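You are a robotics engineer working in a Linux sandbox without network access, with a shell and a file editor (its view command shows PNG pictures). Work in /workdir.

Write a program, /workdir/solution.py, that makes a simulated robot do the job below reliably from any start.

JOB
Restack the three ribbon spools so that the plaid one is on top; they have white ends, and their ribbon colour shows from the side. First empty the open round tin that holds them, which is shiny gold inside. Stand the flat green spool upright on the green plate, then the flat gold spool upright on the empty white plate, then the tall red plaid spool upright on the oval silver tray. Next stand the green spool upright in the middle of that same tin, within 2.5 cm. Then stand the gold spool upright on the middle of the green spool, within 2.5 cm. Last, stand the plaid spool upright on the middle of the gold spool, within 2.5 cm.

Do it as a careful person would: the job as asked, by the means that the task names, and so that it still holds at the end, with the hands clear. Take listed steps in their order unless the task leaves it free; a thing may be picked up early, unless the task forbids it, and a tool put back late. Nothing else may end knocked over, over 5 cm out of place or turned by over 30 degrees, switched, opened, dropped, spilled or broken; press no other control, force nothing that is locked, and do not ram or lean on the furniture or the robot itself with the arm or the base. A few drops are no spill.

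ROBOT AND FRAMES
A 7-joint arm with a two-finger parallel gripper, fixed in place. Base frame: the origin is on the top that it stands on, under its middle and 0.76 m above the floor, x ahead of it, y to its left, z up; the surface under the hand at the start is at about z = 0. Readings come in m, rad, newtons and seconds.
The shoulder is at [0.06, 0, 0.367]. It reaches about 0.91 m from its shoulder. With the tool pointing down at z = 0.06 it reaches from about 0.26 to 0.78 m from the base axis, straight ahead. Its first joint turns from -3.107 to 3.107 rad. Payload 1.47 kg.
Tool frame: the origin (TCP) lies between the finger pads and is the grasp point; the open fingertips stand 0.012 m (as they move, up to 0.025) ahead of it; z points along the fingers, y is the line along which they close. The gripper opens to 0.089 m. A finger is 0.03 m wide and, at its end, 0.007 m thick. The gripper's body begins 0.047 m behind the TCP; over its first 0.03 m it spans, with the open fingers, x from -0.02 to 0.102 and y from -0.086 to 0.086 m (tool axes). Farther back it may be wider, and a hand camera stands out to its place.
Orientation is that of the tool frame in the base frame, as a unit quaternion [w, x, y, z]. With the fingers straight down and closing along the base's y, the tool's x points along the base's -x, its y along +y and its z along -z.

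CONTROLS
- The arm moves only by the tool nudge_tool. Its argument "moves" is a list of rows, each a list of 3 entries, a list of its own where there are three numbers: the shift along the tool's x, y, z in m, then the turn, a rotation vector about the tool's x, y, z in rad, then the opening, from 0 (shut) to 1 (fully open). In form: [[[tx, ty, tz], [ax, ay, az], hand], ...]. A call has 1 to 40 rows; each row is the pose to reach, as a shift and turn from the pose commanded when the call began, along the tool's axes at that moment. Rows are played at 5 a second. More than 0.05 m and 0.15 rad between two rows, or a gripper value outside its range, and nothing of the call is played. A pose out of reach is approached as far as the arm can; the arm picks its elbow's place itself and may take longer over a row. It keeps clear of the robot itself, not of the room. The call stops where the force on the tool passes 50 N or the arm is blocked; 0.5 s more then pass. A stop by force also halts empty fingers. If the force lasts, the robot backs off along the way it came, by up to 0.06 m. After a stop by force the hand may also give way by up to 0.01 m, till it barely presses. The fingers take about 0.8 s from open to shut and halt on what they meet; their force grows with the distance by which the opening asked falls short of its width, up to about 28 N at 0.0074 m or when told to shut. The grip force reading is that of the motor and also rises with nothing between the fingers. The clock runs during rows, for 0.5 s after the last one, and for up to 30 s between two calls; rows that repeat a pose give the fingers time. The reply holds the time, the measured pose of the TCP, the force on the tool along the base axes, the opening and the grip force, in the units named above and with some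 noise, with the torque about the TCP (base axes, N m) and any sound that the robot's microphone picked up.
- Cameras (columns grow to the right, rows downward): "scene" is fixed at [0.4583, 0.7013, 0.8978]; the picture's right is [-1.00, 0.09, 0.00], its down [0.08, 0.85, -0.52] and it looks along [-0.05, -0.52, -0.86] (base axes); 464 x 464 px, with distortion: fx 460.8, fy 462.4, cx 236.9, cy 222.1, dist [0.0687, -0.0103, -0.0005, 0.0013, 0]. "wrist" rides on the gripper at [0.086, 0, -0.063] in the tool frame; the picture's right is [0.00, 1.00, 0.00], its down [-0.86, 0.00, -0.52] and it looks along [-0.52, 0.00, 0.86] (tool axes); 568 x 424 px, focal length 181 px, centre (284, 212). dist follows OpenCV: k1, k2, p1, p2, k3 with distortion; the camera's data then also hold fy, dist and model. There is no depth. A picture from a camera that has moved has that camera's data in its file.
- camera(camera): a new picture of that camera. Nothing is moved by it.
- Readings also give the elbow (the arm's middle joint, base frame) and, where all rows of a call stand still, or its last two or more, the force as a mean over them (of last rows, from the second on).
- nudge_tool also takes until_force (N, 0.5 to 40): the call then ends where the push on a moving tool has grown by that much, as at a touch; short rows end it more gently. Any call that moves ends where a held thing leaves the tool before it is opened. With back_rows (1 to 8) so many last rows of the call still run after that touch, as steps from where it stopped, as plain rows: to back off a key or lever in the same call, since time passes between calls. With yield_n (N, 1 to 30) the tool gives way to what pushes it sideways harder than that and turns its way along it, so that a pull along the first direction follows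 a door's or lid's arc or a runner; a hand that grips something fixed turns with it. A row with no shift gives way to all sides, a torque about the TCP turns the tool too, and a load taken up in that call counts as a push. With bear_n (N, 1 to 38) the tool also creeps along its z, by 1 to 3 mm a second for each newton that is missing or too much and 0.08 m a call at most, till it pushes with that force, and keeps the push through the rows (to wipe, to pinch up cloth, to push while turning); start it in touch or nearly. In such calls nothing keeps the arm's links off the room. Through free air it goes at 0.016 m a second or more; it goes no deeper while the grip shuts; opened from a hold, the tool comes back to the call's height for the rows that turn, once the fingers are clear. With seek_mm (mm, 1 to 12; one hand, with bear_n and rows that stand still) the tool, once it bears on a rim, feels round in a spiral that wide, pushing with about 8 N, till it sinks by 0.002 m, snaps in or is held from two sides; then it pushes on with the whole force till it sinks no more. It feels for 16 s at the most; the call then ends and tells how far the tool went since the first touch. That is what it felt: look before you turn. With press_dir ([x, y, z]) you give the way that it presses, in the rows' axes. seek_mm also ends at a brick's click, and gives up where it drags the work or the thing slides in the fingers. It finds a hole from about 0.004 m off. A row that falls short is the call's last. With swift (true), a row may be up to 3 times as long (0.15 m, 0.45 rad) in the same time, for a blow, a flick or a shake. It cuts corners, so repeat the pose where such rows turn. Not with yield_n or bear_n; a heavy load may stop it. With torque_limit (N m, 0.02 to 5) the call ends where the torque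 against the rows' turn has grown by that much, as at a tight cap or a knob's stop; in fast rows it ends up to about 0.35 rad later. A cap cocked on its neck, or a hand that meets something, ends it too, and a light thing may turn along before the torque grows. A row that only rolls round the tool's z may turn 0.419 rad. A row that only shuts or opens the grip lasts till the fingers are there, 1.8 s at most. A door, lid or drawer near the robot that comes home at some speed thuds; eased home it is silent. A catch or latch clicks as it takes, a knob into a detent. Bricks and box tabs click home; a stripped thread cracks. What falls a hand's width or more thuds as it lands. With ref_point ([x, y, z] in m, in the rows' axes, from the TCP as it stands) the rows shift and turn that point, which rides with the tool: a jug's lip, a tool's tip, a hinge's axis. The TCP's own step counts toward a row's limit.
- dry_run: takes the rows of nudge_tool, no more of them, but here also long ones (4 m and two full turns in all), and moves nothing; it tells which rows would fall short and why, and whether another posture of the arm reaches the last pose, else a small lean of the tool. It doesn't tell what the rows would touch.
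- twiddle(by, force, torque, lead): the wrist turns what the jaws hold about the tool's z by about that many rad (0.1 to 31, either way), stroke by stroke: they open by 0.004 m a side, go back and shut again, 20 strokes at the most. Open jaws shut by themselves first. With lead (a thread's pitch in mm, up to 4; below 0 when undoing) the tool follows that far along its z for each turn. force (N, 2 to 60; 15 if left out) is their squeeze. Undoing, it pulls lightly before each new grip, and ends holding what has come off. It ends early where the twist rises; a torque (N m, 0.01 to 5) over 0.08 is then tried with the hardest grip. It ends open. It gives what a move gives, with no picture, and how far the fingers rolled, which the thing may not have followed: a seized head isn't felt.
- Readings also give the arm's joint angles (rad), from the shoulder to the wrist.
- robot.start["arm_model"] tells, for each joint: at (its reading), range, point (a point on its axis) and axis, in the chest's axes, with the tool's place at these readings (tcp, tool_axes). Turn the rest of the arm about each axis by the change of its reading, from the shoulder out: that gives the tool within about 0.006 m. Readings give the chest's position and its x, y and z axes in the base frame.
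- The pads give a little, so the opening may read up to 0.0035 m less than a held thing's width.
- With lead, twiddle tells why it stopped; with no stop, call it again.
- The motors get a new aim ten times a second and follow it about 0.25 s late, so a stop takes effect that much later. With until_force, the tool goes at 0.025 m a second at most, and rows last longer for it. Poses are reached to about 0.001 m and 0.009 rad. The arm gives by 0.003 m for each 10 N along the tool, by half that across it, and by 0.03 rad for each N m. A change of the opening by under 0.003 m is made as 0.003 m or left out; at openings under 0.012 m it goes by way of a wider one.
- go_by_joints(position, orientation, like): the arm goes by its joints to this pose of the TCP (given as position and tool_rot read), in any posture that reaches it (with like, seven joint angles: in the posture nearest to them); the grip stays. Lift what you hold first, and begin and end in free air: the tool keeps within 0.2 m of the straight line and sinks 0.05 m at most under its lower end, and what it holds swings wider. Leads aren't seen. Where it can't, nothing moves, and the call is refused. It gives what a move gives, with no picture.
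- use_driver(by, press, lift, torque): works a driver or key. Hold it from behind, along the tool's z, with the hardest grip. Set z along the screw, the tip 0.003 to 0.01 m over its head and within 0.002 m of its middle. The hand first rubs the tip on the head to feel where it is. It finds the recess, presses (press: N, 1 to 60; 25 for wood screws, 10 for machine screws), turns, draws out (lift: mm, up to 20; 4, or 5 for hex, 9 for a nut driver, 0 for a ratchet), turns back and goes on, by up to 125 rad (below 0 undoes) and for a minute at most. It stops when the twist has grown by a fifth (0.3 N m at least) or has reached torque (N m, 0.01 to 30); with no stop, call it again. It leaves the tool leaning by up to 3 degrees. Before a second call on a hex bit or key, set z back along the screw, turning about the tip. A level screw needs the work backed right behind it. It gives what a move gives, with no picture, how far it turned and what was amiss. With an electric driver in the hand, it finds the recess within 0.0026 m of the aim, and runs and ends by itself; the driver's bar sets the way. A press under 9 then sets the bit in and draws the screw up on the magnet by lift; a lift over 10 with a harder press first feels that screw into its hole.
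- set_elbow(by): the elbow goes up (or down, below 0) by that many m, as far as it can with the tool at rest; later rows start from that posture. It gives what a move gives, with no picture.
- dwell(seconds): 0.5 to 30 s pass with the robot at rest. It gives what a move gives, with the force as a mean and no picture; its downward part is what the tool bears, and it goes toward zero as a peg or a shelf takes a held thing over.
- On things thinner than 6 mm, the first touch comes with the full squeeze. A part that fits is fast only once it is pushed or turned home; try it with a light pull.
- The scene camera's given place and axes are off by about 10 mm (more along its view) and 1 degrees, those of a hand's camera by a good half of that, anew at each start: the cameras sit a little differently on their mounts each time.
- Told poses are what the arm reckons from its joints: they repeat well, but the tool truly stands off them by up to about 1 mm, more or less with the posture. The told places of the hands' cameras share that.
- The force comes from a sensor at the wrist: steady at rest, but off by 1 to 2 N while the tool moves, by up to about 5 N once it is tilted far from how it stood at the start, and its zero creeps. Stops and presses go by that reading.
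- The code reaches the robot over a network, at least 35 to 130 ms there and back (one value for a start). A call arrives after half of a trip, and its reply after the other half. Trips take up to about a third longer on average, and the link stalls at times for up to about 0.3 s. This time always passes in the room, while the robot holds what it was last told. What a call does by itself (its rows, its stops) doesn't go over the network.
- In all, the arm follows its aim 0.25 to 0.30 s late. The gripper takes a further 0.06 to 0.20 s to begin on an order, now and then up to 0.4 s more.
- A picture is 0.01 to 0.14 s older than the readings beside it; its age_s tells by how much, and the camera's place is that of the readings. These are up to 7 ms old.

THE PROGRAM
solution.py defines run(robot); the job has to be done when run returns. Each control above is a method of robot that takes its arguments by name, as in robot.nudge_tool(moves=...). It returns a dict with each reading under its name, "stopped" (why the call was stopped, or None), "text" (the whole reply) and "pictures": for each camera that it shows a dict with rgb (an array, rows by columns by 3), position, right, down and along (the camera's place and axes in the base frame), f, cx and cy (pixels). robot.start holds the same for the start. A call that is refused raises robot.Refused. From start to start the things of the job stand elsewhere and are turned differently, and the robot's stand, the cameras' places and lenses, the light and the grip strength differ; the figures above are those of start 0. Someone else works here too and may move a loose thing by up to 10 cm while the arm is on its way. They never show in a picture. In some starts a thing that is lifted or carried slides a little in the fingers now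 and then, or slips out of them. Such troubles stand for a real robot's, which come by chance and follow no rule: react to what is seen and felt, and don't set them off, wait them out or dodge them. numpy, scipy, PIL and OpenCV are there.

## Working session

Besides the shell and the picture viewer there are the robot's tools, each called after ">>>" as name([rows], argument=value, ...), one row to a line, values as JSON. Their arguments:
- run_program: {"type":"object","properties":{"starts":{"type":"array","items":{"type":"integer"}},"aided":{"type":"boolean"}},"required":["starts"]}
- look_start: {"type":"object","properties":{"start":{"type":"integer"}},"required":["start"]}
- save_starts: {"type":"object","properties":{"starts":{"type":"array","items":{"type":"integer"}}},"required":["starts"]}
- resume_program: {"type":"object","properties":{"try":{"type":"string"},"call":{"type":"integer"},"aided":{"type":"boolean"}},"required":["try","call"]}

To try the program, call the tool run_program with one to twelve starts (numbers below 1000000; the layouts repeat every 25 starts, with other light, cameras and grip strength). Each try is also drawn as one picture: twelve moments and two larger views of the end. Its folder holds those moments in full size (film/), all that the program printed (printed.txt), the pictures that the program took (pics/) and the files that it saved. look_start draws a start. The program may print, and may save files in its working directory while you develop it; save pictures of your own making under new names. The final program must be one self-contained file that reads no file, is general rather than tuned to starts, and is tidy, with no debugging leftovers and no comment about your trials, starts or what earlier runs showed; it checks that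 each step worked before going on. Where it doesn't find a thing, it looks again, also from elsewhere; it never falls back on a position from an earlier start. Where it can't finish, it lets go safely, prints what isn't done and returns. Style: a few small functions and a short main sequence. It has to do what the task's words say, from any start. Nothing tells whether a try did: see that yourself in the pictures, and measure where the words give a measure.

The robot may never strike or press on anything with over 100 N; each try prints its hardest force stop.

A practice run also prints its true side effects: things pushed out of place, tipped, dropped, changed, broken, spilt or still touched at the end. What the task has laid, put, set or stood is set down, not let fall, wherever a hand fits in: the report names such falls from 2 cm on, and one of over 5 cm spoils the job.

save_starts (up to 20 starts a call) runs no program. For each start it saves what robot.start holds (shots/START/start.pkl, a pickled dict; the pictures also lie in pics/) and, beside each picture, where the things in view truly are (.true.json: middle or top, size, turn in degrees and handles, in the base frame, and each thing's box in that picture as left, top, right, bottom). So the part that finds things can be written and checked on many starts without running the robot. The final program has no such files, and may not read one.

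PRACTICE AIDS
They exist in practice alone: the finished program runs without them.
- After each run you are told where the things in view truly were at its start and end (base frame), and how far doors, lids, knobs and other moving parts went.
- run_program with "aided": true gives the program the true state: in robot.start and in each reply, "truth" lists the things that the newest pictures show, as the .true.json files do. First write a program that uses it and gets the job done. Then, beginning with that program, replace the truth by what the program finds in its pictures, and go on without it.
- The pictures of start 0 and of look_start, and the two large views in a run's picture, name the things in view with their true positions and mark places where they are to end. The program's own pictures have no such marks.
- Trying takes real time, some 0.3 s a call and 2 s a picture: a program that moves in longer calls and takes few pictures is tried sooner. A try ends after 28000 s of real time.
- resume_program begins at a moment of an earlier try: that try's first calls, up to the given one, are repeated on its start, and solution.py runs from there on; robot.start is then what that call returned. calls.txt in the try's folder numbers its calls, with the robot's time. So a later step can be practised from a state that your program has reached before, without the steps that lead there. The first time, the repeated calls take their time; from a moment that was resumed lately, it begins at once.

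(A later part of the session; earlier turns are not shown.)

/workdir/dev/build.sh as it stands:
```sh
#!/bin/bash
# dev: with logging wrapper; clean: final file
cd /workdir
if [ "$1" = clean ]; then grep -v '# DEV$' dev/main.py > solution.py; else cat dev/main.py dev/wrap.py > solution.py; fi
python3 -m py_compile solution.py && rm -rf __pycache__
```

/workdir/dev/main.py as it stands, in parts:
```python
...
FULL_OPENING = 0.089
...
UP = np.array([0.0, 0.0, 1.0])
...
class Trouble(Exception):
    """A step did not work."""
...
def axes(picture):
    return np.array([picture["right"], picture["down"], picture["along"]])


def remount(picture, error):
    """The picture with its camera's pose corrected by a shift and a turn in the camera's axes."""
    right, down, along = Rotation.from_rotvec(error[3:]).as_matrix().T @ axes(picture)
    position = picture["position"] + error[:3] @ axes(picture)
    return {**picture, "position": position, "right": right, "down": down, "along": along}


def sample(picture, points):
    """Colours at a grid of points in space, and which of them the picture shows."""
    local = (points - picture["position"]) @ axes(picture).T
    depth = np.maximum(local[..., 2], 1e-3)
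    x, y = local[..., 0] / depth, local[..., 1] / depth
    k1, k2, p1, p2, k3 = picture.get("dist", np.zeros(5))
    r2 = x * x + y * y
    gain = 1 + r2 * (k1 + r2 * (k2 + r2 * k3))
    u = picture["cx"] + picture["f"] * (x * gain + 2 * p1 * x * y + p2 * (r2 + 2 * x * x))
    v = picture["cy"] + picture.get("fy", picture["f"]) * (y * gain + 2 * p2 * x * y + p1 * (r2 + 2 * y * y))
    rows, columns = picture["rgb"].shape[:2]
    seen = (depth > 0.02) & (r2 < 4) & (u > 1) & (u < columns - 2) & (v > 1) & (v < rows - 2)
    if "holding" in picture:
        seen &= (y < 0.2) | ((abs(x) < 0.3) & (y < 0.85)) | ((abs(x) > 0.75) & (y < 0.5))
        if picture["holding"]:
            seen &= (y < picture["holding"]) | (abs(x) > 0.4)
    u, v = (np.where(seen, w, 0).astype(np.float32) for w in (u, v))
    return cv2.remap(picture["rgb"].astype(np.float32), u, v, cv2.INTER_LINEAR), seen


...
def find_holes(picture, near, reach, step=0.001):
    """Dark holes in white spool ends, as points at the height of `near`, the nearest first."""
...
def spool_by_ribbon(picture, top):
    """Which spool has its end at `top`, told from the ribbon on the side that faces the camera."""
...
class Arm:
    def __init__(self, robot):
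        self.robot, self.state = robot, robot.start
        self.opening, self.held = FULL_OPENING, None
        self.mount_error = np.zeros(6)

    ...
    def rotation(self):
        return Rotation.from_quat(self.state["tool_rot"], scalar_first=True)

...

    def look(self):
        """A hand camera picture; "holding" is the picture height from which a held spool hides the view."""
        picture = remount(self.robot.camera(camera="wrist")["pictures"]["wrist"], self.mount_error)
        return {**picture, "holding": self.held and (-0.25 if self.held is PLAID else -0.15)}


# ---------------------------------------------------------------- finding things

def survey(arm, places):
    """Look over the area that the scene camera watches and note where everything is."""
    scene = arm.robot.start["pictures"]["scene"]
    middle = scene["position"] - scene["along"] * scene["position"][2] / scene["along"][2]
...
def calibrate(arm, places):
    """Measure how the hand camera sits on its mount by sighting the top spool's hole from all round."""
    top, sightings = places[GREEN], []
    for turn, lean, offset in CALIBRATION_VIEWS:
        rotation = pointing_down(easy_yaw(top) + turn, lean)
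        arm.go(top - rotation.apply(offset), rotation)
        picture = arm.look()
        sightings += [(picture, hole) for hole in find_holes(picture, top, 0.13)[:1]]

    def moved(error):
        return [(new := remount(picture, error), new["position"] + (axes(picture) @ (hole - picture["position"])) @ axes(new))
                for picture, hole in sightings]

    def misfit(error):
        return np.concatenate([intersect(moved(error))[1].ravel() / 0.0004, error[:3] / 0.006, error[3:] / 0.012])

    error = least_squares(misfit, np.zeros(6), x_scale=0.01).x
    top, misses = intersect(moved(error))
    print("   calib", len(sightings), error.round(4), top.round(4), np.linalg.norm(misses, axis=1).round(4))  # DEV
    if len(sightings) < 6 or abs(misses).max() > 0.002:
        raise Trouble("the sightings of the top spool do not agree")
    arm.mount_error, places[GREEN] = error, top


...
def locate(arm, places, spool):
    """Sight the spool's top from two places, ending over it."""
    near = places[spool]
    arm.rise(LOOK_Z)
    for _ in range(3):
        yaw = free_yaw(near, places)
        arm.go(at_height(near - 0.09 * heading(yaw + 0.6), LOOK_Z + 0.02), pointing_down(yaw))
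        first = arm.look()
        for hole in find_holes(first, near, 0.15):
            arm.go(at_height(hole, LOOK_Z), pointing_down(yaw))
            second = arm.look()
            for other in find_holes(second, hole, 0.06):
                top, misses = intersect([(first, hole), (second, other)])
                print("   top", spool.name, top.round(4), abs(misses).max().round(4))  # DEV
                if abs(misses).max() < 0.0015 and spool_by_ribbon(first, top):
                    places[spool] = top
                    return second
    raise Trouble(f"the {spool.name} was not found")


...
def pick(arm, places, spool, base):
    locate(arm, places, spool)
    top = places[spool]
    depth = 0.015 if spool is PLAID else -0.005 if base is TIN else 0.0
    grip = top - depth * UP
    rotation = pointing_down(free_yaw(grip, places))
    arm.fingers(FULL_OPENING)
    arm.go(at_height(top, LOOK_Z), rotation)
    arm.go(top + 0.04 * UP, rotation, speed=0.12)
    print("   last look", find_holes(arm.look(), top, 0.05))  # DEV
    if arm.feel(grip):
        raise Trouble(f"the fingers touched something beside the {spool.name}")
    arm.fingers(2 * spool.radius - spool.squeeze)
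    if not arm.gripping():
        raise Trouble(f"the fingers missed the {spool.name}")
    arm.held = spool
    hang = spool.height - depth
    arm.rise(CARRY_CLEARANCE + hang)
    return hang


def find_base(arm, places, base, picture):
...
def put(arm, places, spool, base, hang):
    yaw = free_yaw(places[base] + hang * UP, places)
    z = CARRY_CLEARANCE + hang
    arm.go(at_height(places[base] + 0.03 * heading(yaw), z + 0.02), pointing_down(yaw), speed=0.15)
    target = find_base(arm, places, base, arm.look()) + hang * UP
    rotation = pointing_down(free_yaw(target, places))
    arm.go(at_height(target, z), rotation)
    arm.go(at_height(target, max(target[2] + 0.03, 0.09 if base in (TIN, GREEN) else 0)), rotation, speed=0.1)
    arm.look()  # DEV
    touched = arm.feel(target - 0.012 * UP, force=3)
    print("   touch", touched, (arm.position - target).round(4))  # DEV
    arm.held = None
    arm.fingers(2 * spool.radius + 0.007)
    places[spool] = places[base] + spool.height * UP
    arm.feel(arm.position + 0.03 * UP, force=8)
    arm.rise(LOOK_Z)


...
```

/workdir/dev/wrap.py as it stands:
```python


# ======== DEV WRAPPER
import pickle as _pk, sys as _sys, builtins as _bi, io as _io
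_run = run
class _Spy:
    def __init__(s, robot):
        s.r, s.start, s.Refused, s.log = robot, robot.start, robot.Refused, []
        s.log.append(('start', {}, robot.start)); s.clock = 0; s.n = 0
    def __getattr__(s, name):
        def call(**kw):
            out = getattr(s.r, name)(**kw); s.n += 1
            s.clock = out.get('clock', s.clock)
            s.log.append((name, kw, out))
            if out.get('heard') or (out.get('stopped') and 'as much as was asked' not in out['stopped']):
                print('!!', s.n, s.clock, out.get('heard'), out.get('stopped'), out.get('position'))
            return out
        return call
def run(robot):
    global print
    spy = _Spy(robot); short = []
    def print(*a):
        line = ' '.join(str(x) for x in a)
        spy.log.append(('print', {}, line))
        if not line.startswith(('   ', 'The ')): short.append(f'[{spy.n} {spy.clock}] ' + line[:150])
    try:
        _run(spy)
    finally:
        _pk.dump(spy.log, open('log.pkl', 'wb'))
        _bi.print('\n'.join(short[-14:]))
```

View /workdir/dev/v.png

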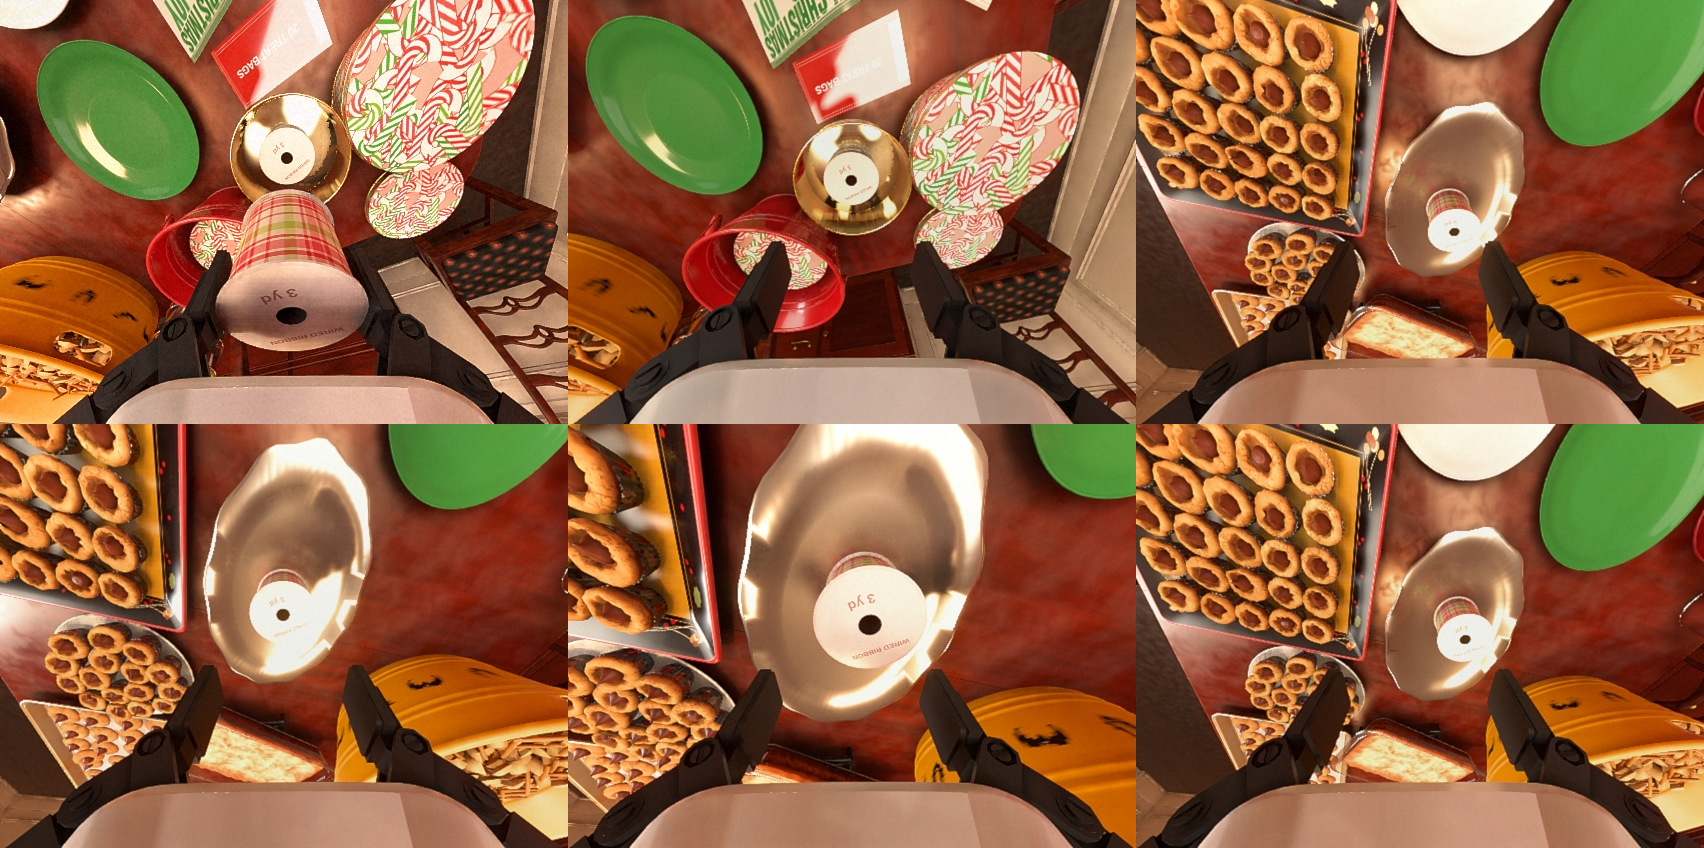

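```bash
cd /workdir/dev; python3 - <<'E'
s=open('main.py').read()
a=s.index('    if "holding" in picture:'); b=s.index("    u, v = (np.where")
s=s[:a]+'''    if "free_to" in picture:
        seen &= np.where(abs(x) < 0.35, y < picture["free_to"], y < np.where(abs(x) < 0.75, 0.15, 0.45))
'''+s[b:]
a=s.index('    def look(self):'); b=s.index("# ---------------------------------------------------------------- finding")
s=s[:a]+'''    def look(self):
        """A hand camera picture; "free_to" tells how far down the view between the fingers is free."""
        picture = remount(self.robot.camera(camera="wrist")["pictures"]["wrist"], self.mount_error)
        if not self.held:
            return {**picture, "free_to": 0.75}
        foot = self.position + self.rotation.apply([self.held.radius + 0.002, 0, self.hang])
        _, y, depth = axes(picture) @ (foot - picture["position"])
        return {**picture, "free_to": y / depth}


'''+s[b:]
s=s.replace("self.opening, self.held = FULL_OPENING, None","self.opening, self.held, self.hang = FULL_OPENING, None, 0.0")
s=s.replace('''    print("   last look", find_holes(arm.look(), top, 0.05))  # DEV
''','''    holes = find_holes(arm.look(), top, 0.02)
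    if not holes or np.linalg.norm(holes[0] - top) > 0.004:
        raise Trouble(f"the {spool.name} has been moved")
''')
s=s.replace('''    arm.held = spool
    hang = spool.height - depth
''','''    hang = spool.height - depth
    arm.held, arm.hang = spool, hang
''')
s=s.replace('''    target = find_base(arm, places, base, arm.look()) + hang * UP
''','''    picture = arm.look()
    spool_by_ribbon(picture, arm.position + (spool.height - hang) * UP)  # DEV
    target = find_base(arm, places, base, picture) + hang * UP
''')
s=s.replace("if abs(misses).max() < 0.0015 and spool_by_ribbon(first, top):","if abs(misses).max() < 0.0015:")
open('main.py','w').write(s)
E
./build.sh
```

```text
(no output)
```

>>> run_program(starts=[7,8,9,10,11,12,13,14,15,16,17,18], aided=true)

```text
start 7: the program ran to its end; ended at 246 s after 165 calls; force stops 0; side effects: none; picture: runs/008_start7/film.png
truly, at the start (base frame, m): satin ribbon spool middle [0.466, 0.484, 0.11], turned -45.0 degrees; side plate middle [0.509, 0.255, 0.01], turned -45.0 degrees; satin ribbon spool middle [0.466, 0.484, 0.084], turned -45.0 degrees; side plate middle [0.325, 0.141, 0.01], turned -45.0 degrees; plaid ribbon spool middle [0.466, 0.484, 0.037], turned -45.0 degrees; silver tray middle [0.587, -0.021, 0.018], turned -45.0 degrees; open tin top [0.473, 0.482, 0.004], turned -5.0 degrees; Merry Christmas treat bag pack middle [0.302, 0.354, 0.045], its own corners [[0.198, 0.375, 0.07], [0.321, 0.256, 0.001], [0.401, 0.338, 0.001], [0.278, 0.458, 0.067]], 92% lying open; pail handle middle [0.613, 0.335, 0.078], turned to -0.0 degrees (shut 0.0, open 160.0); cookie cup middle [0.317, -0.06, 0.028], turned 107.0 degrees; HO HO Joy treat bag pack middle [0.191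, 0.337, 0.056], its own corners [[0.119, 0.42, 0.062], [0.172, 0.24, 0.017], [0.263, 0.258, 0.038], [0.211, 0.444, 0.061]], 100% lying open; cookie cup middle [0.36, -0.085, 0.028], turned 167.0 degrees; cookie cup middle [0.395, -0.123, 0.031], turned -36.0 degrees; cookie cup middle [0.287, -0.099, 0.026], turned -107.0 degrees; cookie cup middle [0.326, -0.128, 0.029], turned -86.0 degrees; large plain treat bag pack middle [0.17, 0.398, 0.06], its own corners [[0.088, 0.326, 0.041], [0.278, 0.361, 0.063], [0.258, 0.47, 0.062], [0.068, 0.434, 0.038]], 100% lying open
truly, at the end (base frame, m): satin ribbon spool middle [0.473, 0.479, 0.015], turned -36.0 degrees; side plate middle [0.509, 0.255, 0.01], turned -45.0 degrees; satin ribbon spool middle [0.472, 0.478, 0.041], turned -33.0 degrees; side plate middle [0.325, 0.141, 0.01], turned -45.0 degrees; plaid ribbon spool middle [0.472, 0.476, 0.089], turned -53.0 degrees; silver tray middle [0.587, -0.021, 0.018], turned -45.0 degrees; cookie tin middle [0.473, 0.482, 0.033], turned -5.0 degrees; tin lid middle [0.364, 0.595, 0.067], turned -35.0 degrees; tin lid middle [0.629, 0.435, 0.065], turned -45.0 degrees; pail handle middle [0.644, 0.535, 0.078], turned to -0.0 degrees (shut 0.0, open 160.0); red pail middle [0.629, 0.435, 0.064], turned -9.0 degrees; pail handle middle [0.613, 0.335, 0.078], turned to -0.0 degrees (shut 0.0, open 160.0); small plain treat bag pack middle [0.363, 0.426, 0.001], its own corners [[0.291, 0.445, 0.001], [0.386, 0.356, 0.001], [0.434, 0.408, 0.001], [0.339, 0.496, 0.001]], 100% lying open; small cookie tin middle [0.629, 0.435, 0.037], turned -45.0 degrees; large cookie tin middle [0.364, 0.595, 0.036], turned -35.0 degrees; Merry Christmas treat bag pack middle [0.302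, 0.354, 0.045], its own corners [[0.198, 0.375, 0.07], [0.321, 0.256, 0.001], [0.401, 0.338, 0.001], [0.278, 0.458, 0.067]], 92% lying open
truly, parts that move: pail handle turns from 0 (shut) to 160 (open) degrees: -0 at the start, -0 to -0 on the way, -0 at the end; pail handle turns from 0 (shut) to 160 (open) degrees: -0 at the start, -0 to -0 on the way, -0 at the end; pail handle turns from 0 (shut) to 160 (open) degrees: -0 at the start, -0 to -0 on the way, -0 at the end

start 8: the program ran to its end; ended at 246 s after 165 calls; force stops 0; side effects: none; picture: runs/008_start8/film.png
truly, at the start (base frame, m): satin ribbon spool middle [0.501, 0.449, 0.11], turned -45.0 degrees; side plate middle [0.544, 0.219, 0.01], turned -45.0 degrees; satin ribbon spool middle [0.501, 0.449, 0.084], turned -45.0 degrees; side plate middle [0.361, 0.106, 0.01], turned -45.0 degrees; plaid ribbon spool middle [0.501, 0.449, 0.037], turned -45.0 degrees; silver tray middle [0.622, -0.056, 0.018], turned -45.0 degrees; open tin top [0.508, 0.446, 0.004], turned -5.0 degrees; Merry Christmas treat bag pack middle [0.338, 0.319, 0.045], its own corners [[0.234, 0.34, 0.07], [0.356, 0.221, 0.001], [0.437, 0.303, 0.001], [0.313, 0.423, 0.067]], 92% lying open; HO HO Joy treat bag pack middle [0.226, 0.302, 0.056], its own corners [[0.154, 0.384, 0.062], [0.208, 0.205, 0.017], [0.299, 0.223, 0.038], [0.246, 0.409, 0.061]], 100% lying open; cookie cup middle [0.352, -0.095, 0.028], turned 107.0 degrees; cookie cup middle [0.396, -0.12, 0.028], turned 167.0 degrees; large plain treat bag pack middle [0.206, 0.362, 0.06], its own corners [[0.123, 0.291, 0.041], [0.313, 0.326, 0.063], [0.293, 0.434, 0.062], [0.104, 0.399, 0.038]], 100% lying open; pail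 handle middle [0.648, 0.3, 0.078], turned to -0.0 degrees (shut 0.0, open 160.0); cookie cup middle [0.322, -0.134, 0.026], turned -107.0 degrees; patchwork treat bag pack middle [0.212, 0.389, 0.062], its own corners [[0.112, 0.302, 0.047], [0.339, 0.344, 0.06], [0.315, 0.476, 0.061], [0.088, 0.435, 0.043]], 100% lying open
truly, at the end (base frame, m): satin ribbon spool middle [0.508, 0.446, 0.015], turned -35.0 degrees; side plate middle [0.544, 0.219, 0.01], turned -45.0 degrees; satin ribbon spool middle [0.507, 0.446, 0.041], turned -35.0 degrees; side plate middle [0.361, 0.106, 0.01], turned -45.0 degrees; plaid ribbon spool middle [0.506, 0.445, 0.089], turned -48.0 degrees; silver tray middle [0.622, -0.056, 0.018], turned -45.0 degrees; cookie tin middle [0.508, 0.446, 0.033], turned -5.0 degrees; tin lid middle [0.399, 0.56, 0.067], turned -35.0 degrees; tin lid middle [0.664, 0.4, 0.065], turned -45.0 degrees; pail handle middle [0.68, 0.5, 0.078], turned to -0.0 degrees (shut 0.0, open 160.0); red pail middle [0.664, 0.4, 0.064], turned -9.0 degrees; small plain treat bag pack middle [0.398, 0.391, 0.001], its own corners [[0.327, 0.41, 0.001], [0.422, 0.321, 0.001], [0.469, 0.372, 0.001], [0.374, 0.461, 0.001]], 100% lying open; pail handle middle [0.648, 0.3, 0.078], turned to -0.0 degrees (shut 0.0, open 160.0); large cookie tin middle [0.399, 0.56, 0.036], turned -35.0 degrees; Merry Christmas treat bag pack middle [0.338, 0.319, 0.045], its own corners [[0.234, 0.34, 0.07], [0.356, 0.221, 0.001], [0.437, 0.303, 0.001], [0.313, 0.423, 0.067]], 92% lying open; tin lid middle [0.532, 0.677, 0.008], turned -45.0 degrees
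truly, parts that move: pail handle turns from 0 (shut) to 160 (open) degrees: -0 at the start, -0 to -0 on the way, -0 at the end; pail handle turns from 0 (shut) to 160 (open) degrees: -0 at the start, -0 to -0 on the way, -0 at the end; pail handle turns from 0 (shut) to 160 (open) degrees: -0 at the start, -0 to -0 on the way, -0 at the end

start 9: the program ran to its end; ended at 251 s after 165 calls; force stops 0; side effects: none; picture: runs/008_start9/film.png
truly, at the start (base frame, m): satin ribbon spool middle [0.537, 0.414, 0.11], turned -45.0 degrees; side plate middle [0.58, 0.184, 0.01], turned -45.0 degrees; satin ribbon spool middle [0.537, 0.414, 0.084], turned -45.0 degrees; side plate middle [0.396, 0.071, 0.01], turned -45.0 degrees; plaid ribbon spool middle [0.537, 0.414, 0.037], turned -45.0 degrees; silver tray middle [0.658, -0.092, 0.018], turned -45.0 degrees; open tin top [0.544, 0.411, 0.004], turned -5.0 degrees; cookie cup middle [0.431, -0.155, 0.028], turned 167.0 degrees; cookie cup middle [0.388, -0.131, 0.028], turned 107.0 degrees; cookie cup middle [0.466, -0.194, 0.031], turned -36.0 degrees; cookie cup middle [0.503, -0.232, 0.03], turned -163.0 degrees; cookie cup middle [0.396, -0.199, 0.029], turned -86.0 degrees; cookie cup middle [0.357, -0.169, 0.026], turned -107.0 degrees; pail handle middle [0.683, 0.264, 0.078], turned to -0.0 degrees (shut 0.0, open 160.0); cookie cup middle [0.433, -0.231, 0.031], turned -167.0 degrees; cookie cup middle [0.536, -0.272, 0.031], turned -74.0 degrees
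truly, at the end (base frame, m): satin ribbon spool middle [0.541, 0.41, 0.015], turned -37.0 degrees; side plate middle [0.58, 0.184, 0.01], turned -45.0 degrees; satin ribbon spool middle [0.542, 0.411, 0.041], turned -37.0 degrees; side plate middle [0.396, 0.071, 0.01], turned -45.0 degrees; plaid ribbon spool middle [0.54, 0.411, 0.089], turned -47.0 degrees; silver tray middle [0.658, -0.092, 0.018], turned -45.0 degrees; cookie tin middle [0.544, 0.411, 0.033], turned -5.0 degrees; tin lid middle [0.435, 0.524, 0.067], turned -35.0 degrees; tin lid middle [0.699, 0.364, 0.065], turned -45.0 degrees; pail handle middle [0.715, 0.465, 0.078], turned to -0.0 degrees (shut 0.0, open 160.0); red pail middle [0.699, 0.364, 0.064], turned -9.0 degrees; small plain treat bag pack middle [0.433, 0.356, 0.001], its own corners [[0.362, 0.375, 0.001], [0.457, 0.286, 0.001], [0.505, 0.337, 0.001], [0.41, 0.426, 0.001]], 100% lying open; large cookie tin middle [0.435, 0.524, 0.036], turned -35.0 degrees; pail handle middle [0.683, 0.264, 0.078], turned to -0.0 degrees (shut 0.0, open 160.0); small cookie tin middle [0.699, 0.364, 0.037], turned -45.0 degrees; Merry Christmas treat bag pack middle [0.373, 0.284, 0.045], its own corners [[0.269, 0.305, 0.07], [0.391, 0.185, 0.001], [0.472, 0.267, 0.001], [0.349, 0.387, 0.067]], 92% lying open
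truly, parts that move: pail handle turns from 0 (shut) to 160 (open) degrees: -0 at the start, -0 to -0 on the way, -0 at the end; pail handle turns from 0 (shut) to 160 (open) degrees: -0 at the start, -0 to -0 on the way, -0 at the end; pail handle turns from 0 (shut) to 160 (open) degrees: -0 at the start, -0 to -0 on the way, -0 at the end

start 10: the program ran to its end; ended at 243 s after 166 calls; force stops 0; side effects: none; picture: runs/008_start10/film.png
truly, at the start (base frame, m): satin ribbon spool middle [0.466, 0.484, 0.11], turned -45.0 degrees; side plate middle [0.509, 0.255, 0.01], turned -45.0 degrees; satin ribbon spool middle [0.466, 0.484, 0.084], turned -45.0 degrees; side plate middle [0.325, 0.142, 0.01], turned -45.0 degrees; plaid ribbon spool middle [0.466, 0.484, 0.037], turned -45.0 degrees; silver tray middle [0.587, -0.021, 0.018], turned -45.0 degrees; cookie cup middle [0.36, -0.085, 0.028], turned 167.0 degrees; cookie cup middle [0.395, -0.123, 0.031], turned -36.0 degrees; cookie cup middle [0.433, -0.161, 0.03], turned -163.0 degrees; cookie cup middle [0.317, -0.06, 0.028], turned 107.0 degrees; cookie cup middle [0.362, -0.16, 0.031], turned -167.0 degrees; cookie cup middle [0.326, -0.128, 0.029], turned -86.0 degrees; cookie cup middle [0.466, -0.201, 0.031], turned -74.0 degrees; cookie cup middle [0.287, -0.099, 0.026], turned -107.0 degrees; cookie cup middle [0.397, -0.195, 0.028], turned 43.0 degrees; cookie cup middle [0.429, -0.233, 0.026], turned -128.0 degrees
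truly, at the end (base frame, m): satin ribbon spool middle [0.473, 0.478, 0.015], turned -33.0 degrees; side plate middle [0.509, 0.255, 0.01], turned -45.0 degrees; satin ribbon spool middle [0.472, 0.477, 0.041], turned -30.0 degrees; side plate middle [0.325, 0.142, 0.01], turned -45.0 degrees; plaid ribbon spool middle [0.472, 0.477, 0.089], turned -52.0 degrees; silver tray middle [0.587, -0.021, 0.018], turned -45.0 degrees; cookie tin middle [0.473, 0.482, 0.033], turned -5.0 degrees; tin lid middle [0.364, 0.595, 0.067], turned -35.0 degrees; tin lid middle [0.628, 0.435, 0.065], turned -45.0 degrees; pail handle middle [0.644, 0.535, 0.078], turned to -0.0 degrees (shut 0.0, open 160.0); red pail middle [0.628, 0.435, 0.064], turned -9.0 degrees; pail handle middle [0.613, 0.335, 0.078], turned to -0.0 degrees (shut 0.0, open 160.0); small plain treat bag pack middle [0.363, 0.427, 0.001], its own corners [[0.291, 0.445, 0.001], [0.386, 0.357, 0.001], [0.434, 0.408, 0.001], [0.339, 0.496, 0.001]], 100% lying open; small cookie tin middle [0.628, 0.435, 0.037], turned -45.0 degrees; large cookie tin middle [0.364, 0.595, 0.036], turned -35.0 degrees; Merry Christmas treat bag pack middle [0.302, 0.355, 0.045], its own corners [[0.198, 0.375, 0.07], [0.321, 0.256, 0.001], [0.401, 0.338, 0.001], [0.278, 0.458, 0.067]], 92% lying open
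truly, parts that move: pail handle turns from 0 (shut) to 160 (open) degrees: -0 at the start, -0 to -0 on the way, -0 at the end; pail handle turns from 0 (shut) to 160 (open) degrees: -0 at the start, -0 to -0 on the way, -0 at the end; pail handle turns from 0 (shut) to 160 (open) degrees: -0 at the start, -0 to -0 on the way, -0 at the end

start 11: the program ran to its end; ended at 245 s after 166 calls; force stops 0; side effects: none; picture: runs/008_start11/film.png
truly, at the start (base frame, m): satin ribbon spool middle [0.501, 0.449, 0.11], turned -45.0 degrees; side plate middle [0.544, 0.219, 0.01], turned -45.0 degrees; satin ribbon spool middle [0.501, 0.449, 0.084], turned -45.0 degrees; side plate middle [0.361, 0.106, 0.01], turned -45.0 degrees; plaid ribbon spool middle [0.501, 0.449, 0.037], turned -45.0 degrees; silver tray middle [0.622, -0.056, 0.018], turned -45.0 degrees; open tin top [0.508, 0.446, 0.004], turned -5.0 degrees; patchwork treat bag pack middle [0.212, 0.389, 0.062], its own corners [[0.112, 0.302, 0.047], [0.339, 0.344, 0.06], [0.315, 0.476, 0.061], [0.088, 0.435, 0.043]], 100% lying open; large plain treat bag pack middle [0.206, 0.362, 0.06], its own corners [[0.123, 0.291, 0.041], [0.313, 0.326, 0.063], [0.293, 0.434, 0.062], [0.104, 0.399, 0.038]], 100% lying open; HO HO Joy treat bag pack middle [0.226, 0.302, 0.056], its own corners [[0.154, 0.384, 0.062], [0.208, 0.205, 0.017], [0.299, 0.223, 0.038], [0.246, 0.409, 0.061]], 100% lying open; Merry Christmas treat bag pack middle [0.338, 0.319, 0.045], its own corners [[0.234, 0.34, 0.07], [0.356, 0.221, 0.001], [0.437, 0.303, 0.001], [0.313, 0.423, 0.067]], 92% lying open; lidless cookie tin middle [0.24, 0.354, 0.031], turned 155.0 degrees; tin lid middle [0.399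, 0.56, 0.067], turned -35.0 degrees; small plain treat bag pack middle [0.398, 0.391, 0.001], its own corners [[0.327, 0.41, 0.001], [0.422, 0.321, 0.001], [0.469, 0.372, 0.001], [0.374, 0.461, 0.001]], 100% lying open; large cookie tin middle [0.399, 0.56, 0.036], turned -35.0 degrees; cookie tin middle [0.508, 0.446, 0.033], turned -5.0 degrees
truly, at the end (base frame, m): satin ribbon spool middle [0.508, 0.445, 0.015], turned -35.0 degrees; side plate middle [0.544, 0.219, 0.01], turned -45.0 degrees; satin ribbon spool middle [0.507, 0.444, 0.041], turned -35.0 degrees; side plate middle [0.361, 0.106, 0.01], turned -45.0 degrees; plaid ribbon spool middle [0.505, 0.442, 0.089], turned -55.0 degrees; silver tray middle [0.622, -0.056, 0.018], turned -45.0 degrees; open tin top [0.508, 0.446, 0.004], turned -5.0 degrees; cookie tin middle [0.508, 0.446, 0.033], turned -5.0 degrees; tin lid middle [0.399, 0.56, 0.067], turned -35.0 degrees; tin lid middle [0.664, 0.4, 0.065], turned -45.0 degrees; pail handle middle [0.68, 0.5, 0.078], turned to -0.0 degrees (shut 0.0, open 160.0); red pail middle [0.664, 0.4, 0.064], turned -9.0 degrees; pail handle middle [0.648, 0.3, 0.078], turned to -0.0 degrees (shut 0.0, open 160.0); small plain treat bag pack middle [0.398, 0.391, 0.001], its own corners [[0.327, 0.41, 0.001], [0.422, 0.321, 0.001], [0.469, 0.372, 0.001], [0.374, 0.461, 0.001]], 100% lying open; large cookie tin middle [0.399, 0.56, 0.036], turned -35.0 degrees; Merry Christmas treat bag pack middle [0.338, 0.319, 0.045], its own corners [[0.234, 0.34, 0.07], [0.356, 0.221, 0.001], [0.437, 0.303, 0.001], [0.313, 0.423, 0.067]], 92% lying open
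truly, parts that move: pail handle turns from 0 (shut) to 160 (open) degrees: -0 at the start, -0 to -0 on the way, -0 at the end; pail handle turns from 0 (shut) to 160 (open) degrees: -0 at the start, -0 to -0 on the way, -0 at the end; pail handle turns from 0 (shut) to 160 (open) degrees: -0 at the start, -0 to -0 on the way, -0 at the end

start 12: the program ran to its end; ended at 245 s after 165 calls; force stops 0; side effects: none; picture: runs/008_start12/film.png
truly, at the start (base frame, m): satin ribbon spool middle [0.537, 0.414, 0.11], turned -45.0 degrees; side plate middle [0.58, 0.184, 0.01], turned -45.0 degrees; satin ribbon spool middle [0.537, 0.414, 0.084], turned -45.0 degrees; side plate middle [0.396, 0.071, 0.01], turned -45.0 degrees; plaid ribbon spool middle [0.537, 0.414, 0.037], turned -45.0 degrees; silver tray middle [0.658, -0.092, 0.018], turned -45.0 degrees; open tin top [0.544, 0.411, 0.004], turned -5.0 degrees; Merry Christmas treat bag pack middle [0.373, 0.284, 0.045], its own corners [[0.269, 0.305, 0.07], [0.391, 0.185, 0.001], [0.472, 0.267, 0.001], [0.349, 0.387, 0.067]], 92% lying open; HO HO Joy treat bag pack middle [0.262, 0.267, 0.056], its own corners [[0.189, 0.349, 0.062], [0.243, 0.17, 0.017], [0.334, 0.187, 0.038], [0.281, 0.374, 0.061]], 100% lying open; patchwork treat bag pack middle [0.248, 0.354, 0.062], its own corners [[0.147, 0.267, 0.047], [0.374, 0.308, 0.06], [0.351, 0.441, 0.061], [0.123, 0.4, 0.043]], 100% lying open; large plain treat bag pack middle [0.241, 0.327, 0.06], its own corners [[0.158, 0.255, 0.041], [0.349, 0.291, 0.063], [0.329, 0.399, 0.062], [0.139, 0.364, 0.038]], 100% lying open; small plain treat bag pack middle [0.433, 0.356, 0.001], its own corners [[0.362, 0.375, 0.001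], [0.457, 0.286, 0.001], [0.505, 0.337, 0.001], [0.41, 0.426, 0.001]], 100% lying open; lidless cookie tin middle [0.276, 0.318, 0.031], turned 155.0 degrees; tin lid middle [0.435, 0.524, 0.067], turned -35.0 degrees; cookie tin middle [0.544, 0.411, 0.033], turned -5.0 degrees; pail handle middle [0.683, 0.264, 0.078], turned to -0.0 degrees (shut 0.0, open 160.0)
truly, at the end (base frame, m): satin ribbon spool middle [0.54, 0.408, 0.015], turned -37.0 degrees; side plate middle [0.58, 0.184, 0.01], turned -45.0 degrees; satin ribbon spool middle [0.539, 0.408, 0.041], turned -37.0 degrees; side plate middle [0.396, 0.071, 0.01], turned -45.0 degrees; plaid ribbon spool middle [0.539, 0.408, 0.089], turned -55.0 degrees; silver tray middle [0.658, -0.092, 0.018], turned -45.0 degrees; open tin top [0.544, 0.411, 0.004], turned -5.0 degrees; cookie tin middle [0.544, 0.411, 0.033], turned -5.0 degrees; tin lid middle [0.435, 0.524, 0.067], turned -35.0 degrees; tin lid middle [0.699, 0.364, 0.065], turned -45.0 degrees; pail handle middle [0.715, 0.465, 0.078], turned to -0.0 degrees (shut 0.0, open 160.0); red pail middle [0.699, 0.364, 0.064], turned -9.0 degrees; small plain treat bag pack middle [0.433, 0.356, 0.001], its own corners [[0.362, 0.375, 0.001], [0.457, 0.286, 0.001], [0.505, 0.337, 0.001], [0.41, 0.426, 0.001]], 100% lying open; large cookie tin middle [0.435, 0.524, 0.036], turned -35.0 degrees; pail handle middle [0.683, 0.264, 0.078], turned to -0.0 degrees (shut 0.0, open 160.0); Merry Christmas treat bag pack middle [0.373, 0.284, 0.045], its own corners [[0.269, 0.305, 0.07], [0.391, 0.185, 0.001], [0.472, 0.267, 0.001], [0.349, 0.387, 0.067]], 92% lying open
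truly, parts that move: pail handle turns from 0 (shut) to 160 (open) degrees: -0 at the start, -0 to -0 on the way, -0 at the end; pail handle turns from 0 (shut) to 160 (open) degrees: -0 at the start, -0 to -0 on the way, -0 at the end; pail handle turns from 0 (shut) to 160 (open) degrees: -0 at the start, -0 to -0 on the way, -0 at the end

start 13: the program ran to its end; ended at 258 s after 176 calls; force stops 0; side effects: none; picture: runs/008_start13/film.png
truly, at the start (base frame, m): satin ribbon spool middle [0.466, 0.484, 0.11], turned -45.0 degrees; side plate middle [0.509, 0.255, 0.01], turned -45.0 degrees; satin ribbon spool middle [0.466, 0.484, 0.084], turned -45.0 degrees; side plate middle [0.325, 0.142, 0.01], turned -45.0 degrees; plaid ribbon spool middle [0.466, 0.484, 0.037], turned -45.0 degrees; silver tray middle [0.587, -0.021, 0.018], turned -45.0 degrees; HO HO Joy treat bag pack middle [0.191, 0.337, 0.056], its own corners [[0.119, 0.42, 0.062], [0.172, 0.24, 0.017], [0.263, 0.258, 0.038], [0.21, 0.444, 0.061]], 100% lying open; large plain treat bag pack middle [0.17, 0.398, 0.06], its own corners [[0.088, 0.326, 0.041], [0.278, 0.361, 0.063], [0.258, 0.47, 0.062], [0.068, 0.434, 0.038]], 100% lying open; Merry Christmas treat bag pack middle [0.302, 0.355, 0.045], its own corners [[0.198, 0.375, 0.07], [0.321, 0.256, 0.001], [0.401, 0.338, 0.001], [0.278, 0.458, 0.067]], 92% lying open; patchwork treat bag pack middle [0.177, 0.425, 0.062], its own corners [[0.077, 0.337, 0.047], [0.304, 0.379, 0.06], [0.28, 0.512, 0.061], [0.053, 0.47, 0.043]], 100% lying open; lidless cookie tin middle [0.205, 0.389, 0.031], turned 155.0 degrees; small plain treat bag pack middle [0.363, 0.427, 0.001], its own corners [[0.291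, 0.445, 0.001], [0.386, 0.357, 0.001], [0.434, 0.408, 0.001], [0.339, 0.496, 0.001]], 100% lying open; holly-print treat bag pack middle [0.022, 0.353, 0.004], its own corners [[-0.033, 0.305, 0.017], [0.092, 0.327, 0.002], [0.079, 0.401, 0.002], [-0.046, 0.378, 0.017]], 100% lying open; tin lid middle [0.364, 0.595, 0.067], turned -35.0 degrees; cookie tin middle [0.473, 0.482, 0.033], turned -5.0 degrees; large cookie tin middle [0.364, 0.595, 0.036], turned -35.0 degrees
truly, at the end (base frame, m): satin ribbon spool middle [0.471, 0.48, 0.015], turned -40.0 degrees; side plate middle [0.509, 0.255, 0.01], turned -45.0 degrees; satin ribbon spool middle [0.471, 0.479, 0.041], turned -41.0 degrees; side plate middle [0.325, 0.142, 0.01], turned -45.0 degrees; plaid ribbon spool middle [0.47, 0.478, 0.089], turned -50.0 degrees; silver tray middle [0.587, -0.021, 0.018], turned -45.0 degrees; cookie tin middle [0.473, 0.482, 0.033], turned -5.0 degrees; tin lid middle [0.364, 0.595, 0.067], turned -35.0 degrees; tin lid middle [0.628, 0.435, 0.065], turned -45.0 degrees; pail handle middle [0.644, 0.535, 0.078], turned to -0.0 degrees (shut 0.0, open 160.0); red pail middle [0.628, 0.435, 0.064], turned -9.0 degrees; small plain treat bag pack middle [0.363, 0.427, 0.001], its own corners [[0.291, 0.445, 0.001], [0.386, 0.357, 0.001], [0.434, 0.408, 0.001], [0.339, 0.496, 0.001]], 100% lying open; pail handle middle [0.613, 0.335, 0.078], turned to -0.0 degrees (shut 0.0, open 160.0); large cookie tin middle [0.364, 0.595, 0.036], turned -35.0 degrees; small cookie tin middle [0.628, 0.435, 0.037], turned -45.0 degrees; Merry Christmas treat bag pack middle [0.302, 0.355, 0.045], its own corners [[0.198, 0.375, 0.07], [0.321, 0.256, 0.001], [0.401, 0.338, 0.001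], [0.278, 0.458, 0.067]], 92% lying open
truly, parts that move: pail handle turns from 0 (shut) to 160 (open) degrees: -0 at the start, -0 to -0 on the way, -0 at the end; pail handle turns from 0 (shut) to 160 (open) degrees: -0 at the start, -0 to -0 on the way, -0 at the end; pail handle turns from 0 (shut) to 160 (open) degrees: -0 at the start, -0 to -0 on the way, -0 at the end
[150 220.8] the plaid spool has been moved

start 14: the program ran to its end; ended at 256 s after 166 calls; force stops 0; side effects: none; picture: runs/008_start14/film.png
truly, at the start (base frame, m): satin ribbon spool middle [0.501, 0.449, 0.11], turned -45.0 degrees; side plate middle [0.544, 0.219, 0.01], turned -45.0 degrees; satin ribbon spool middle [0.501, 0.449, 0.084], turned -45.0 degrees; side plate middle [0.361, 0.106, 0.01], turned -45.0 degrees; plaid ribbon spool middle [0.501, 0.449, 0.037], turned -45.0 degrees; silver tray middle [0.622, -0.056, 0.018], turned -45.0 degrees; open tin top [0.508, 0.446, 0.004], turned -5.0 degrees; Merry Christmas treat bag pack middle [0.338, 0.319, 0.045], its own corners [[0.234, 0.34, 0.07], [0.356, 0.221, 0.001], [0.437, 0.303, 0.001], [0.313, 0.423, 0.067]], 92% lying open; HO HO Joy treat bag pack middle [0.226, 0.302, 0.056], its own corners [[0.154, 0.384, 0.062], [0.208, 0.205, 0.017], [0.299, 0.223, 0.038], [0.246, 0.409, 0.061]], 100% lying open; large plain treat bag pack middle [0.206, 0.362, 0.06], its own corners [[0.123, 0.291, 0.041], [0.313, 0.326, 0.063], [0.293, 0.434, 0.062], [0.104, 0.399, 0.038]], 100% lying open; patchwork treat bag pack middle [0.212, 0.389, 0.062], its own corners [[0.112, 0.302, 0.047], [0.339, 0.344, 0.06], [0.315, 0.476, 0.061], [0.088, 0.435, 0.043]], 100% lying open; lidless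 cookie tin middle [0.24, 0.354, 0.031], turned 155.0 degrees; small plain treat bag pack middle [0.398, 0.391, 0.001], its own corners [[0.327, 0.41, 0.001], [0.422, 0.321, 0.001], [0.469, 0.372, 0.001], [0.374, 0.461, 0.001]], 100% lying open; pail handle middle [0.648, 0.3, 0.078], turned to -0.0 degrees (shut 0.0, open 160.0); cookie cup middle [0.352, -0.095, 0.028], turned 107.0 degrees; cookie tin middle [0.508, 0.446, 0.033], turned -5.0 degrees
truly, at the end (base frame, m): satin ribbon spool middle [0.505, 0.443, 0.015], turned -35.0 degrees; side plate middle [0.544, 0.219, 0.01], turned -45.0 degrees; satin ribbon spool middle [0.505, 0.441, 0.041], turned -34.0 degrees; side plate middle [0.361, 0.106, 0.01], turned -45.0 degrees; plaid ribbon spool middle [0.503, 0.44, 0.089], turned -55.0 degrees; silver tray middle [0.622, -0.056, 0.018], turned -45.0 degrees; cookie tin middle [0.508, 0.446, 0.033], turned -5.0 degrees; tin lid middle [0.399, 0.56, 0.067], turned -35.0 degrees; tin lid middle [0.664, 0.4, 0.065], turned -45.0 degrees; pail handle middle [0.68, 0.5, 0.078], turned to -0.0 degrees (shut 0.0, open 160.0); red pail middle [0.664, 0.4, 0.064], turned -9.0 degrees; small plain treat bag pack middle [0.398, 0.391, 0.001], its own corners [[0.327, 0.41, 0.001], [0.422, 0.321, 0.001], [0.469, 0.372, 0.001], [0.374, 0.461, 0.001]], 100% lying open; pail handle middle [0.648, 0.3, 0.078], turned to -0.0 degrees (shut 0.0, open 160.0); large cookie tin middle [0.399, 0.56, 0.036], turned -35.0 degrees; Merry Christmas treat bag pack middle [0.338, 0.319, 0.045], its own corners [[0.234, 0.34, 0.07], [0.356, 0.221, 0.001], [0.437, 0.303, 0.001], [0.313, 0.423, 0.067]], 92% lying open; tin lid middle [0.532, 0.677, 0.008], turned -45.0 degrees
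truly, parts that move: pail handle turns from 0 (shut) to 160 (open) degrees: -0 at the start, -0 to -0 on the way, -0 at the end; pail handle turns from 0 (shut) to 160 (open) degrees: -0 at the start, -0 to -0 on the way, -0 at the end; pail handle turns from 0 (shut) to 160 (open) degrees: -0 at the start, -0 to -0 on the way, -0 at the end

start 15: the program ran to its end; ended at 32 s after 21 calls; force stops 0; side effects: none; picture: runs/008_start15/film.png
truly, at the start (base frame, m): satin ribbon spool middle [0.466, 0.484, 0.11], turned -45.0 degrees; side plate middle [0.509, 0.255, 0.01], turned -45.0 degrees; satin ribbon spool middle [0.466, 0.484, 0.084], turned -45.0 degrees; side plate middle [0.325, 0.142, 0.01], turned -45.0 degrees; plaid ribbon spool middle [0.466, 0.484, 0.037], turned -45.0 degrees; silver tray middle [0.587, -0.021, 0.018], turned -45.0 degrees; open tin top [0.473, 0.482, 0.004], turned -5.0 degrees; Merry Christmas treat bag pack middle [0.302, 0.355, 0.045], its own corners [[0.198, 0.375, 0.07], [0.321, 0.256, 0.001], [0.401, 0.338, 0.001], [0.278, 0.458, 0.067]], 92% lying open; cookie cup middle [0.317, -0.06, 0.028], turned 107.0 degrees; HO HO Joy treat bag pack middle [0.191, 0.337, 0.056], its own corners [[0.119, 0.42, 0.062], [0.172, 0.24, 0.017], [0.263, 0.258, 0.038], [0.21, 0.444, 0.061]], 100% lying open; cookie cup middle [0.36, -0.085, 0.028], turned 167.0 degrees; cookie cup middle [0.287, -0.099, 0.026], turned -107.0 degrees; pail handle middle [0.613, 0.335, 0.078], turned to -0.0 degrees (shut 0.0, open 160.0); cookie cup middle [0.395, -0.123, 0.031], turned -36.0 degrees; cookie cup middle [0.326, -0.128, 0.029], turned -86.0 degrees; large plain treat bag pack middle [0.17, 0.398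, 0.06], its own corners [[0.088, 0.326, 0.041], [0.278, 0.361, 0.063], [0.258, 0.47, 0.062], [0.068, 0.434, 0.038]], 100% lying open
truly, at the end (base frame, m): satin ribbon spool middle [0.466, 0.484, 0.11], turned -45.0 degrees; side plate middle [0.509, 0.255, 0.01], turned -45.0 degrees; satin ribbon spool middle [0.466, 0.484, 0.084], turned -45.0 degrees; side plate middle [0.325, 0.142, 0.01], turned -45.0 degrees; plaid ribbon spool middle [0.466, 0.484, 0.037], turned -45.0 degrees; silver tray middle [0.587, -0.021, 0.018], turned -45.0 degrees; large plain treat bag pack middle [0.17, 0.398, 0.06], its own corners [[0.088, 0.326, 0.041], [0.278, 0.361, 0.063], [0.258, 0.47, 0.062], [0.068, 0.434, 0.038]], 100% lying open; patchwork treat bag pack middle [0.177, 0.425, 0.062], its own corners [[0.077, 0.337, 0.047], [0.304, 0.379, 0.06], [0.28, 0.512, 0.061], [0.053, 0.47, 0.043]], 100% lying open; HO HO Joy treat bag pack middle [0.191, 0.337, 0.056], its own corners [[0.119, 0.42, 0.062], [0.172, 0.24, 0.017], [0.263, 0.258, 0.038], [0.21, 0.444, 0.061]], 100% lying open; lidless cookie tin middle [0.205, 0.389, 0.031], turned 155.0 degrees; Merry Christmas treat bag pack middle [0.302, 0.355, 0.045], its own corners [[0.198, 0.375, 0.07], [0.321, 0.256, 0.001], [0.401, 0.338, 0.001], [0.278, 0.458, 0.067]], 92% lying open; holly-print treat bag pack middle [0.022, 0.353, 0.004], its own corners [[-0.033, 0.305, 0.017], [0.092, 0.327, 0.002], [0.079, 0.401, 0.002], [-0.046, 0.378, 0.017]], 100% lying open; small plain treat bag pack middle [0.363, 0.427, 0.001], its own corners [[0.291, 0.445, 0.001], [0.386, 0.357, 0.001], [0.434, 0.408, 0.001], [0.339, 0.496, 0.001]], 100% lying open; tin lid middle [0.364, 0.595, 0.067], turned -35.0 degrees; large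 cookie tin middle [0.364, 0.595, 0.036], turned -35.0 degrees; cookie tin middle [0.473, 0.482, 0.033], turned -5.0 degrees
truly, parts that move: pail handle turns from 0 (shut) to 160 (open) degrees: -0 at the start, -0 to -0 on the way, -0 at the end
[21 32.3] Not done: the sightings of the top spool do not agree

start 16: the program ran to its end; ended at 251 s after 166 calls; force stops 0; side effects: none; picture: runs/008_start16/film.png
truly, at the start (base frame, m): satin ribbon spool middle [0.501, 0.449, 0.11], turned -45.0 degrees; side plate middle [0.544, 0.219, 0.01], turned -45.0 degrees; satin ribbon spool middle [0.501, 0.449, 0.084], turned -45.0 degrees; side plate middle [0.361, 0.106, 0.01], turned -45.0 degrees; plaid ribbon spool middle [0.501, 0.449, 0.037], turned -45.0 degrees; silver tray middle [0.622, -0.056, 0.018], turned -45.0 degrees; HO HO Joy treat bag pack middle [0.226, 0.302, 0.056], its own corners [[0.154, 0.384, 0.062], [0.208, 0.205, 0.017], [0.299, 0.223, 0.038], [0.246, 0.409, 0.061]], 100% lying open; large plain treat bag pack middle [0.206, 0.362, 0.06], its own corners [[0.123, 0.291, 0.041], [0.313, 0.326, 0.063], [0.293, 0.434, 0.062], [0.104, 0.399, 0.038]], 100% lying open; patchwork treat bag pack middle [0.212, 0.389, 0.062], its own corners [[0.112, 0.302, 0.047], [0.339, 0.344, 0.06], [0.315, 0.476, 0.061], [0.088, 0.435, 0.043]], 100% lying open; Merry Christmas treat bag pack middle [0.338, 0.319, 0.045], its own corners [[0.234, 0.34, 0.07], [0.356, 0.221, 0.001], [0.437, 0.303, 0.001], [0.313, 0.423, 0.067]], 92% lying open; small plain treat bag pack middle [0.398, 0.391, 0.001], its own corners [[0.327, 0.41, 0.001], [0.422, 0.321, 0.001], [0.469, 0.372, 0.001], [0.374, 0.461, 0.001]], 100%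 lying open; holly-print treat bag pack middle [0.057, 0.317, 0.004], its own corners [[0.002, 0.269, 0.017], [0.127, 0.292, 0.002], [0.114, 0.366, 0.002], [-0.011, 0.343, 0.017]], 100% lying open; tin lid middle [0.399, 0.56, 0.067], turned -35.0 degrees; large cookie tin middle [0.399, 0.56, 0.036], turned -35.0 degrees; cookie tin middle [0.508, 0.446, 0.033], turned -5.0 degrees
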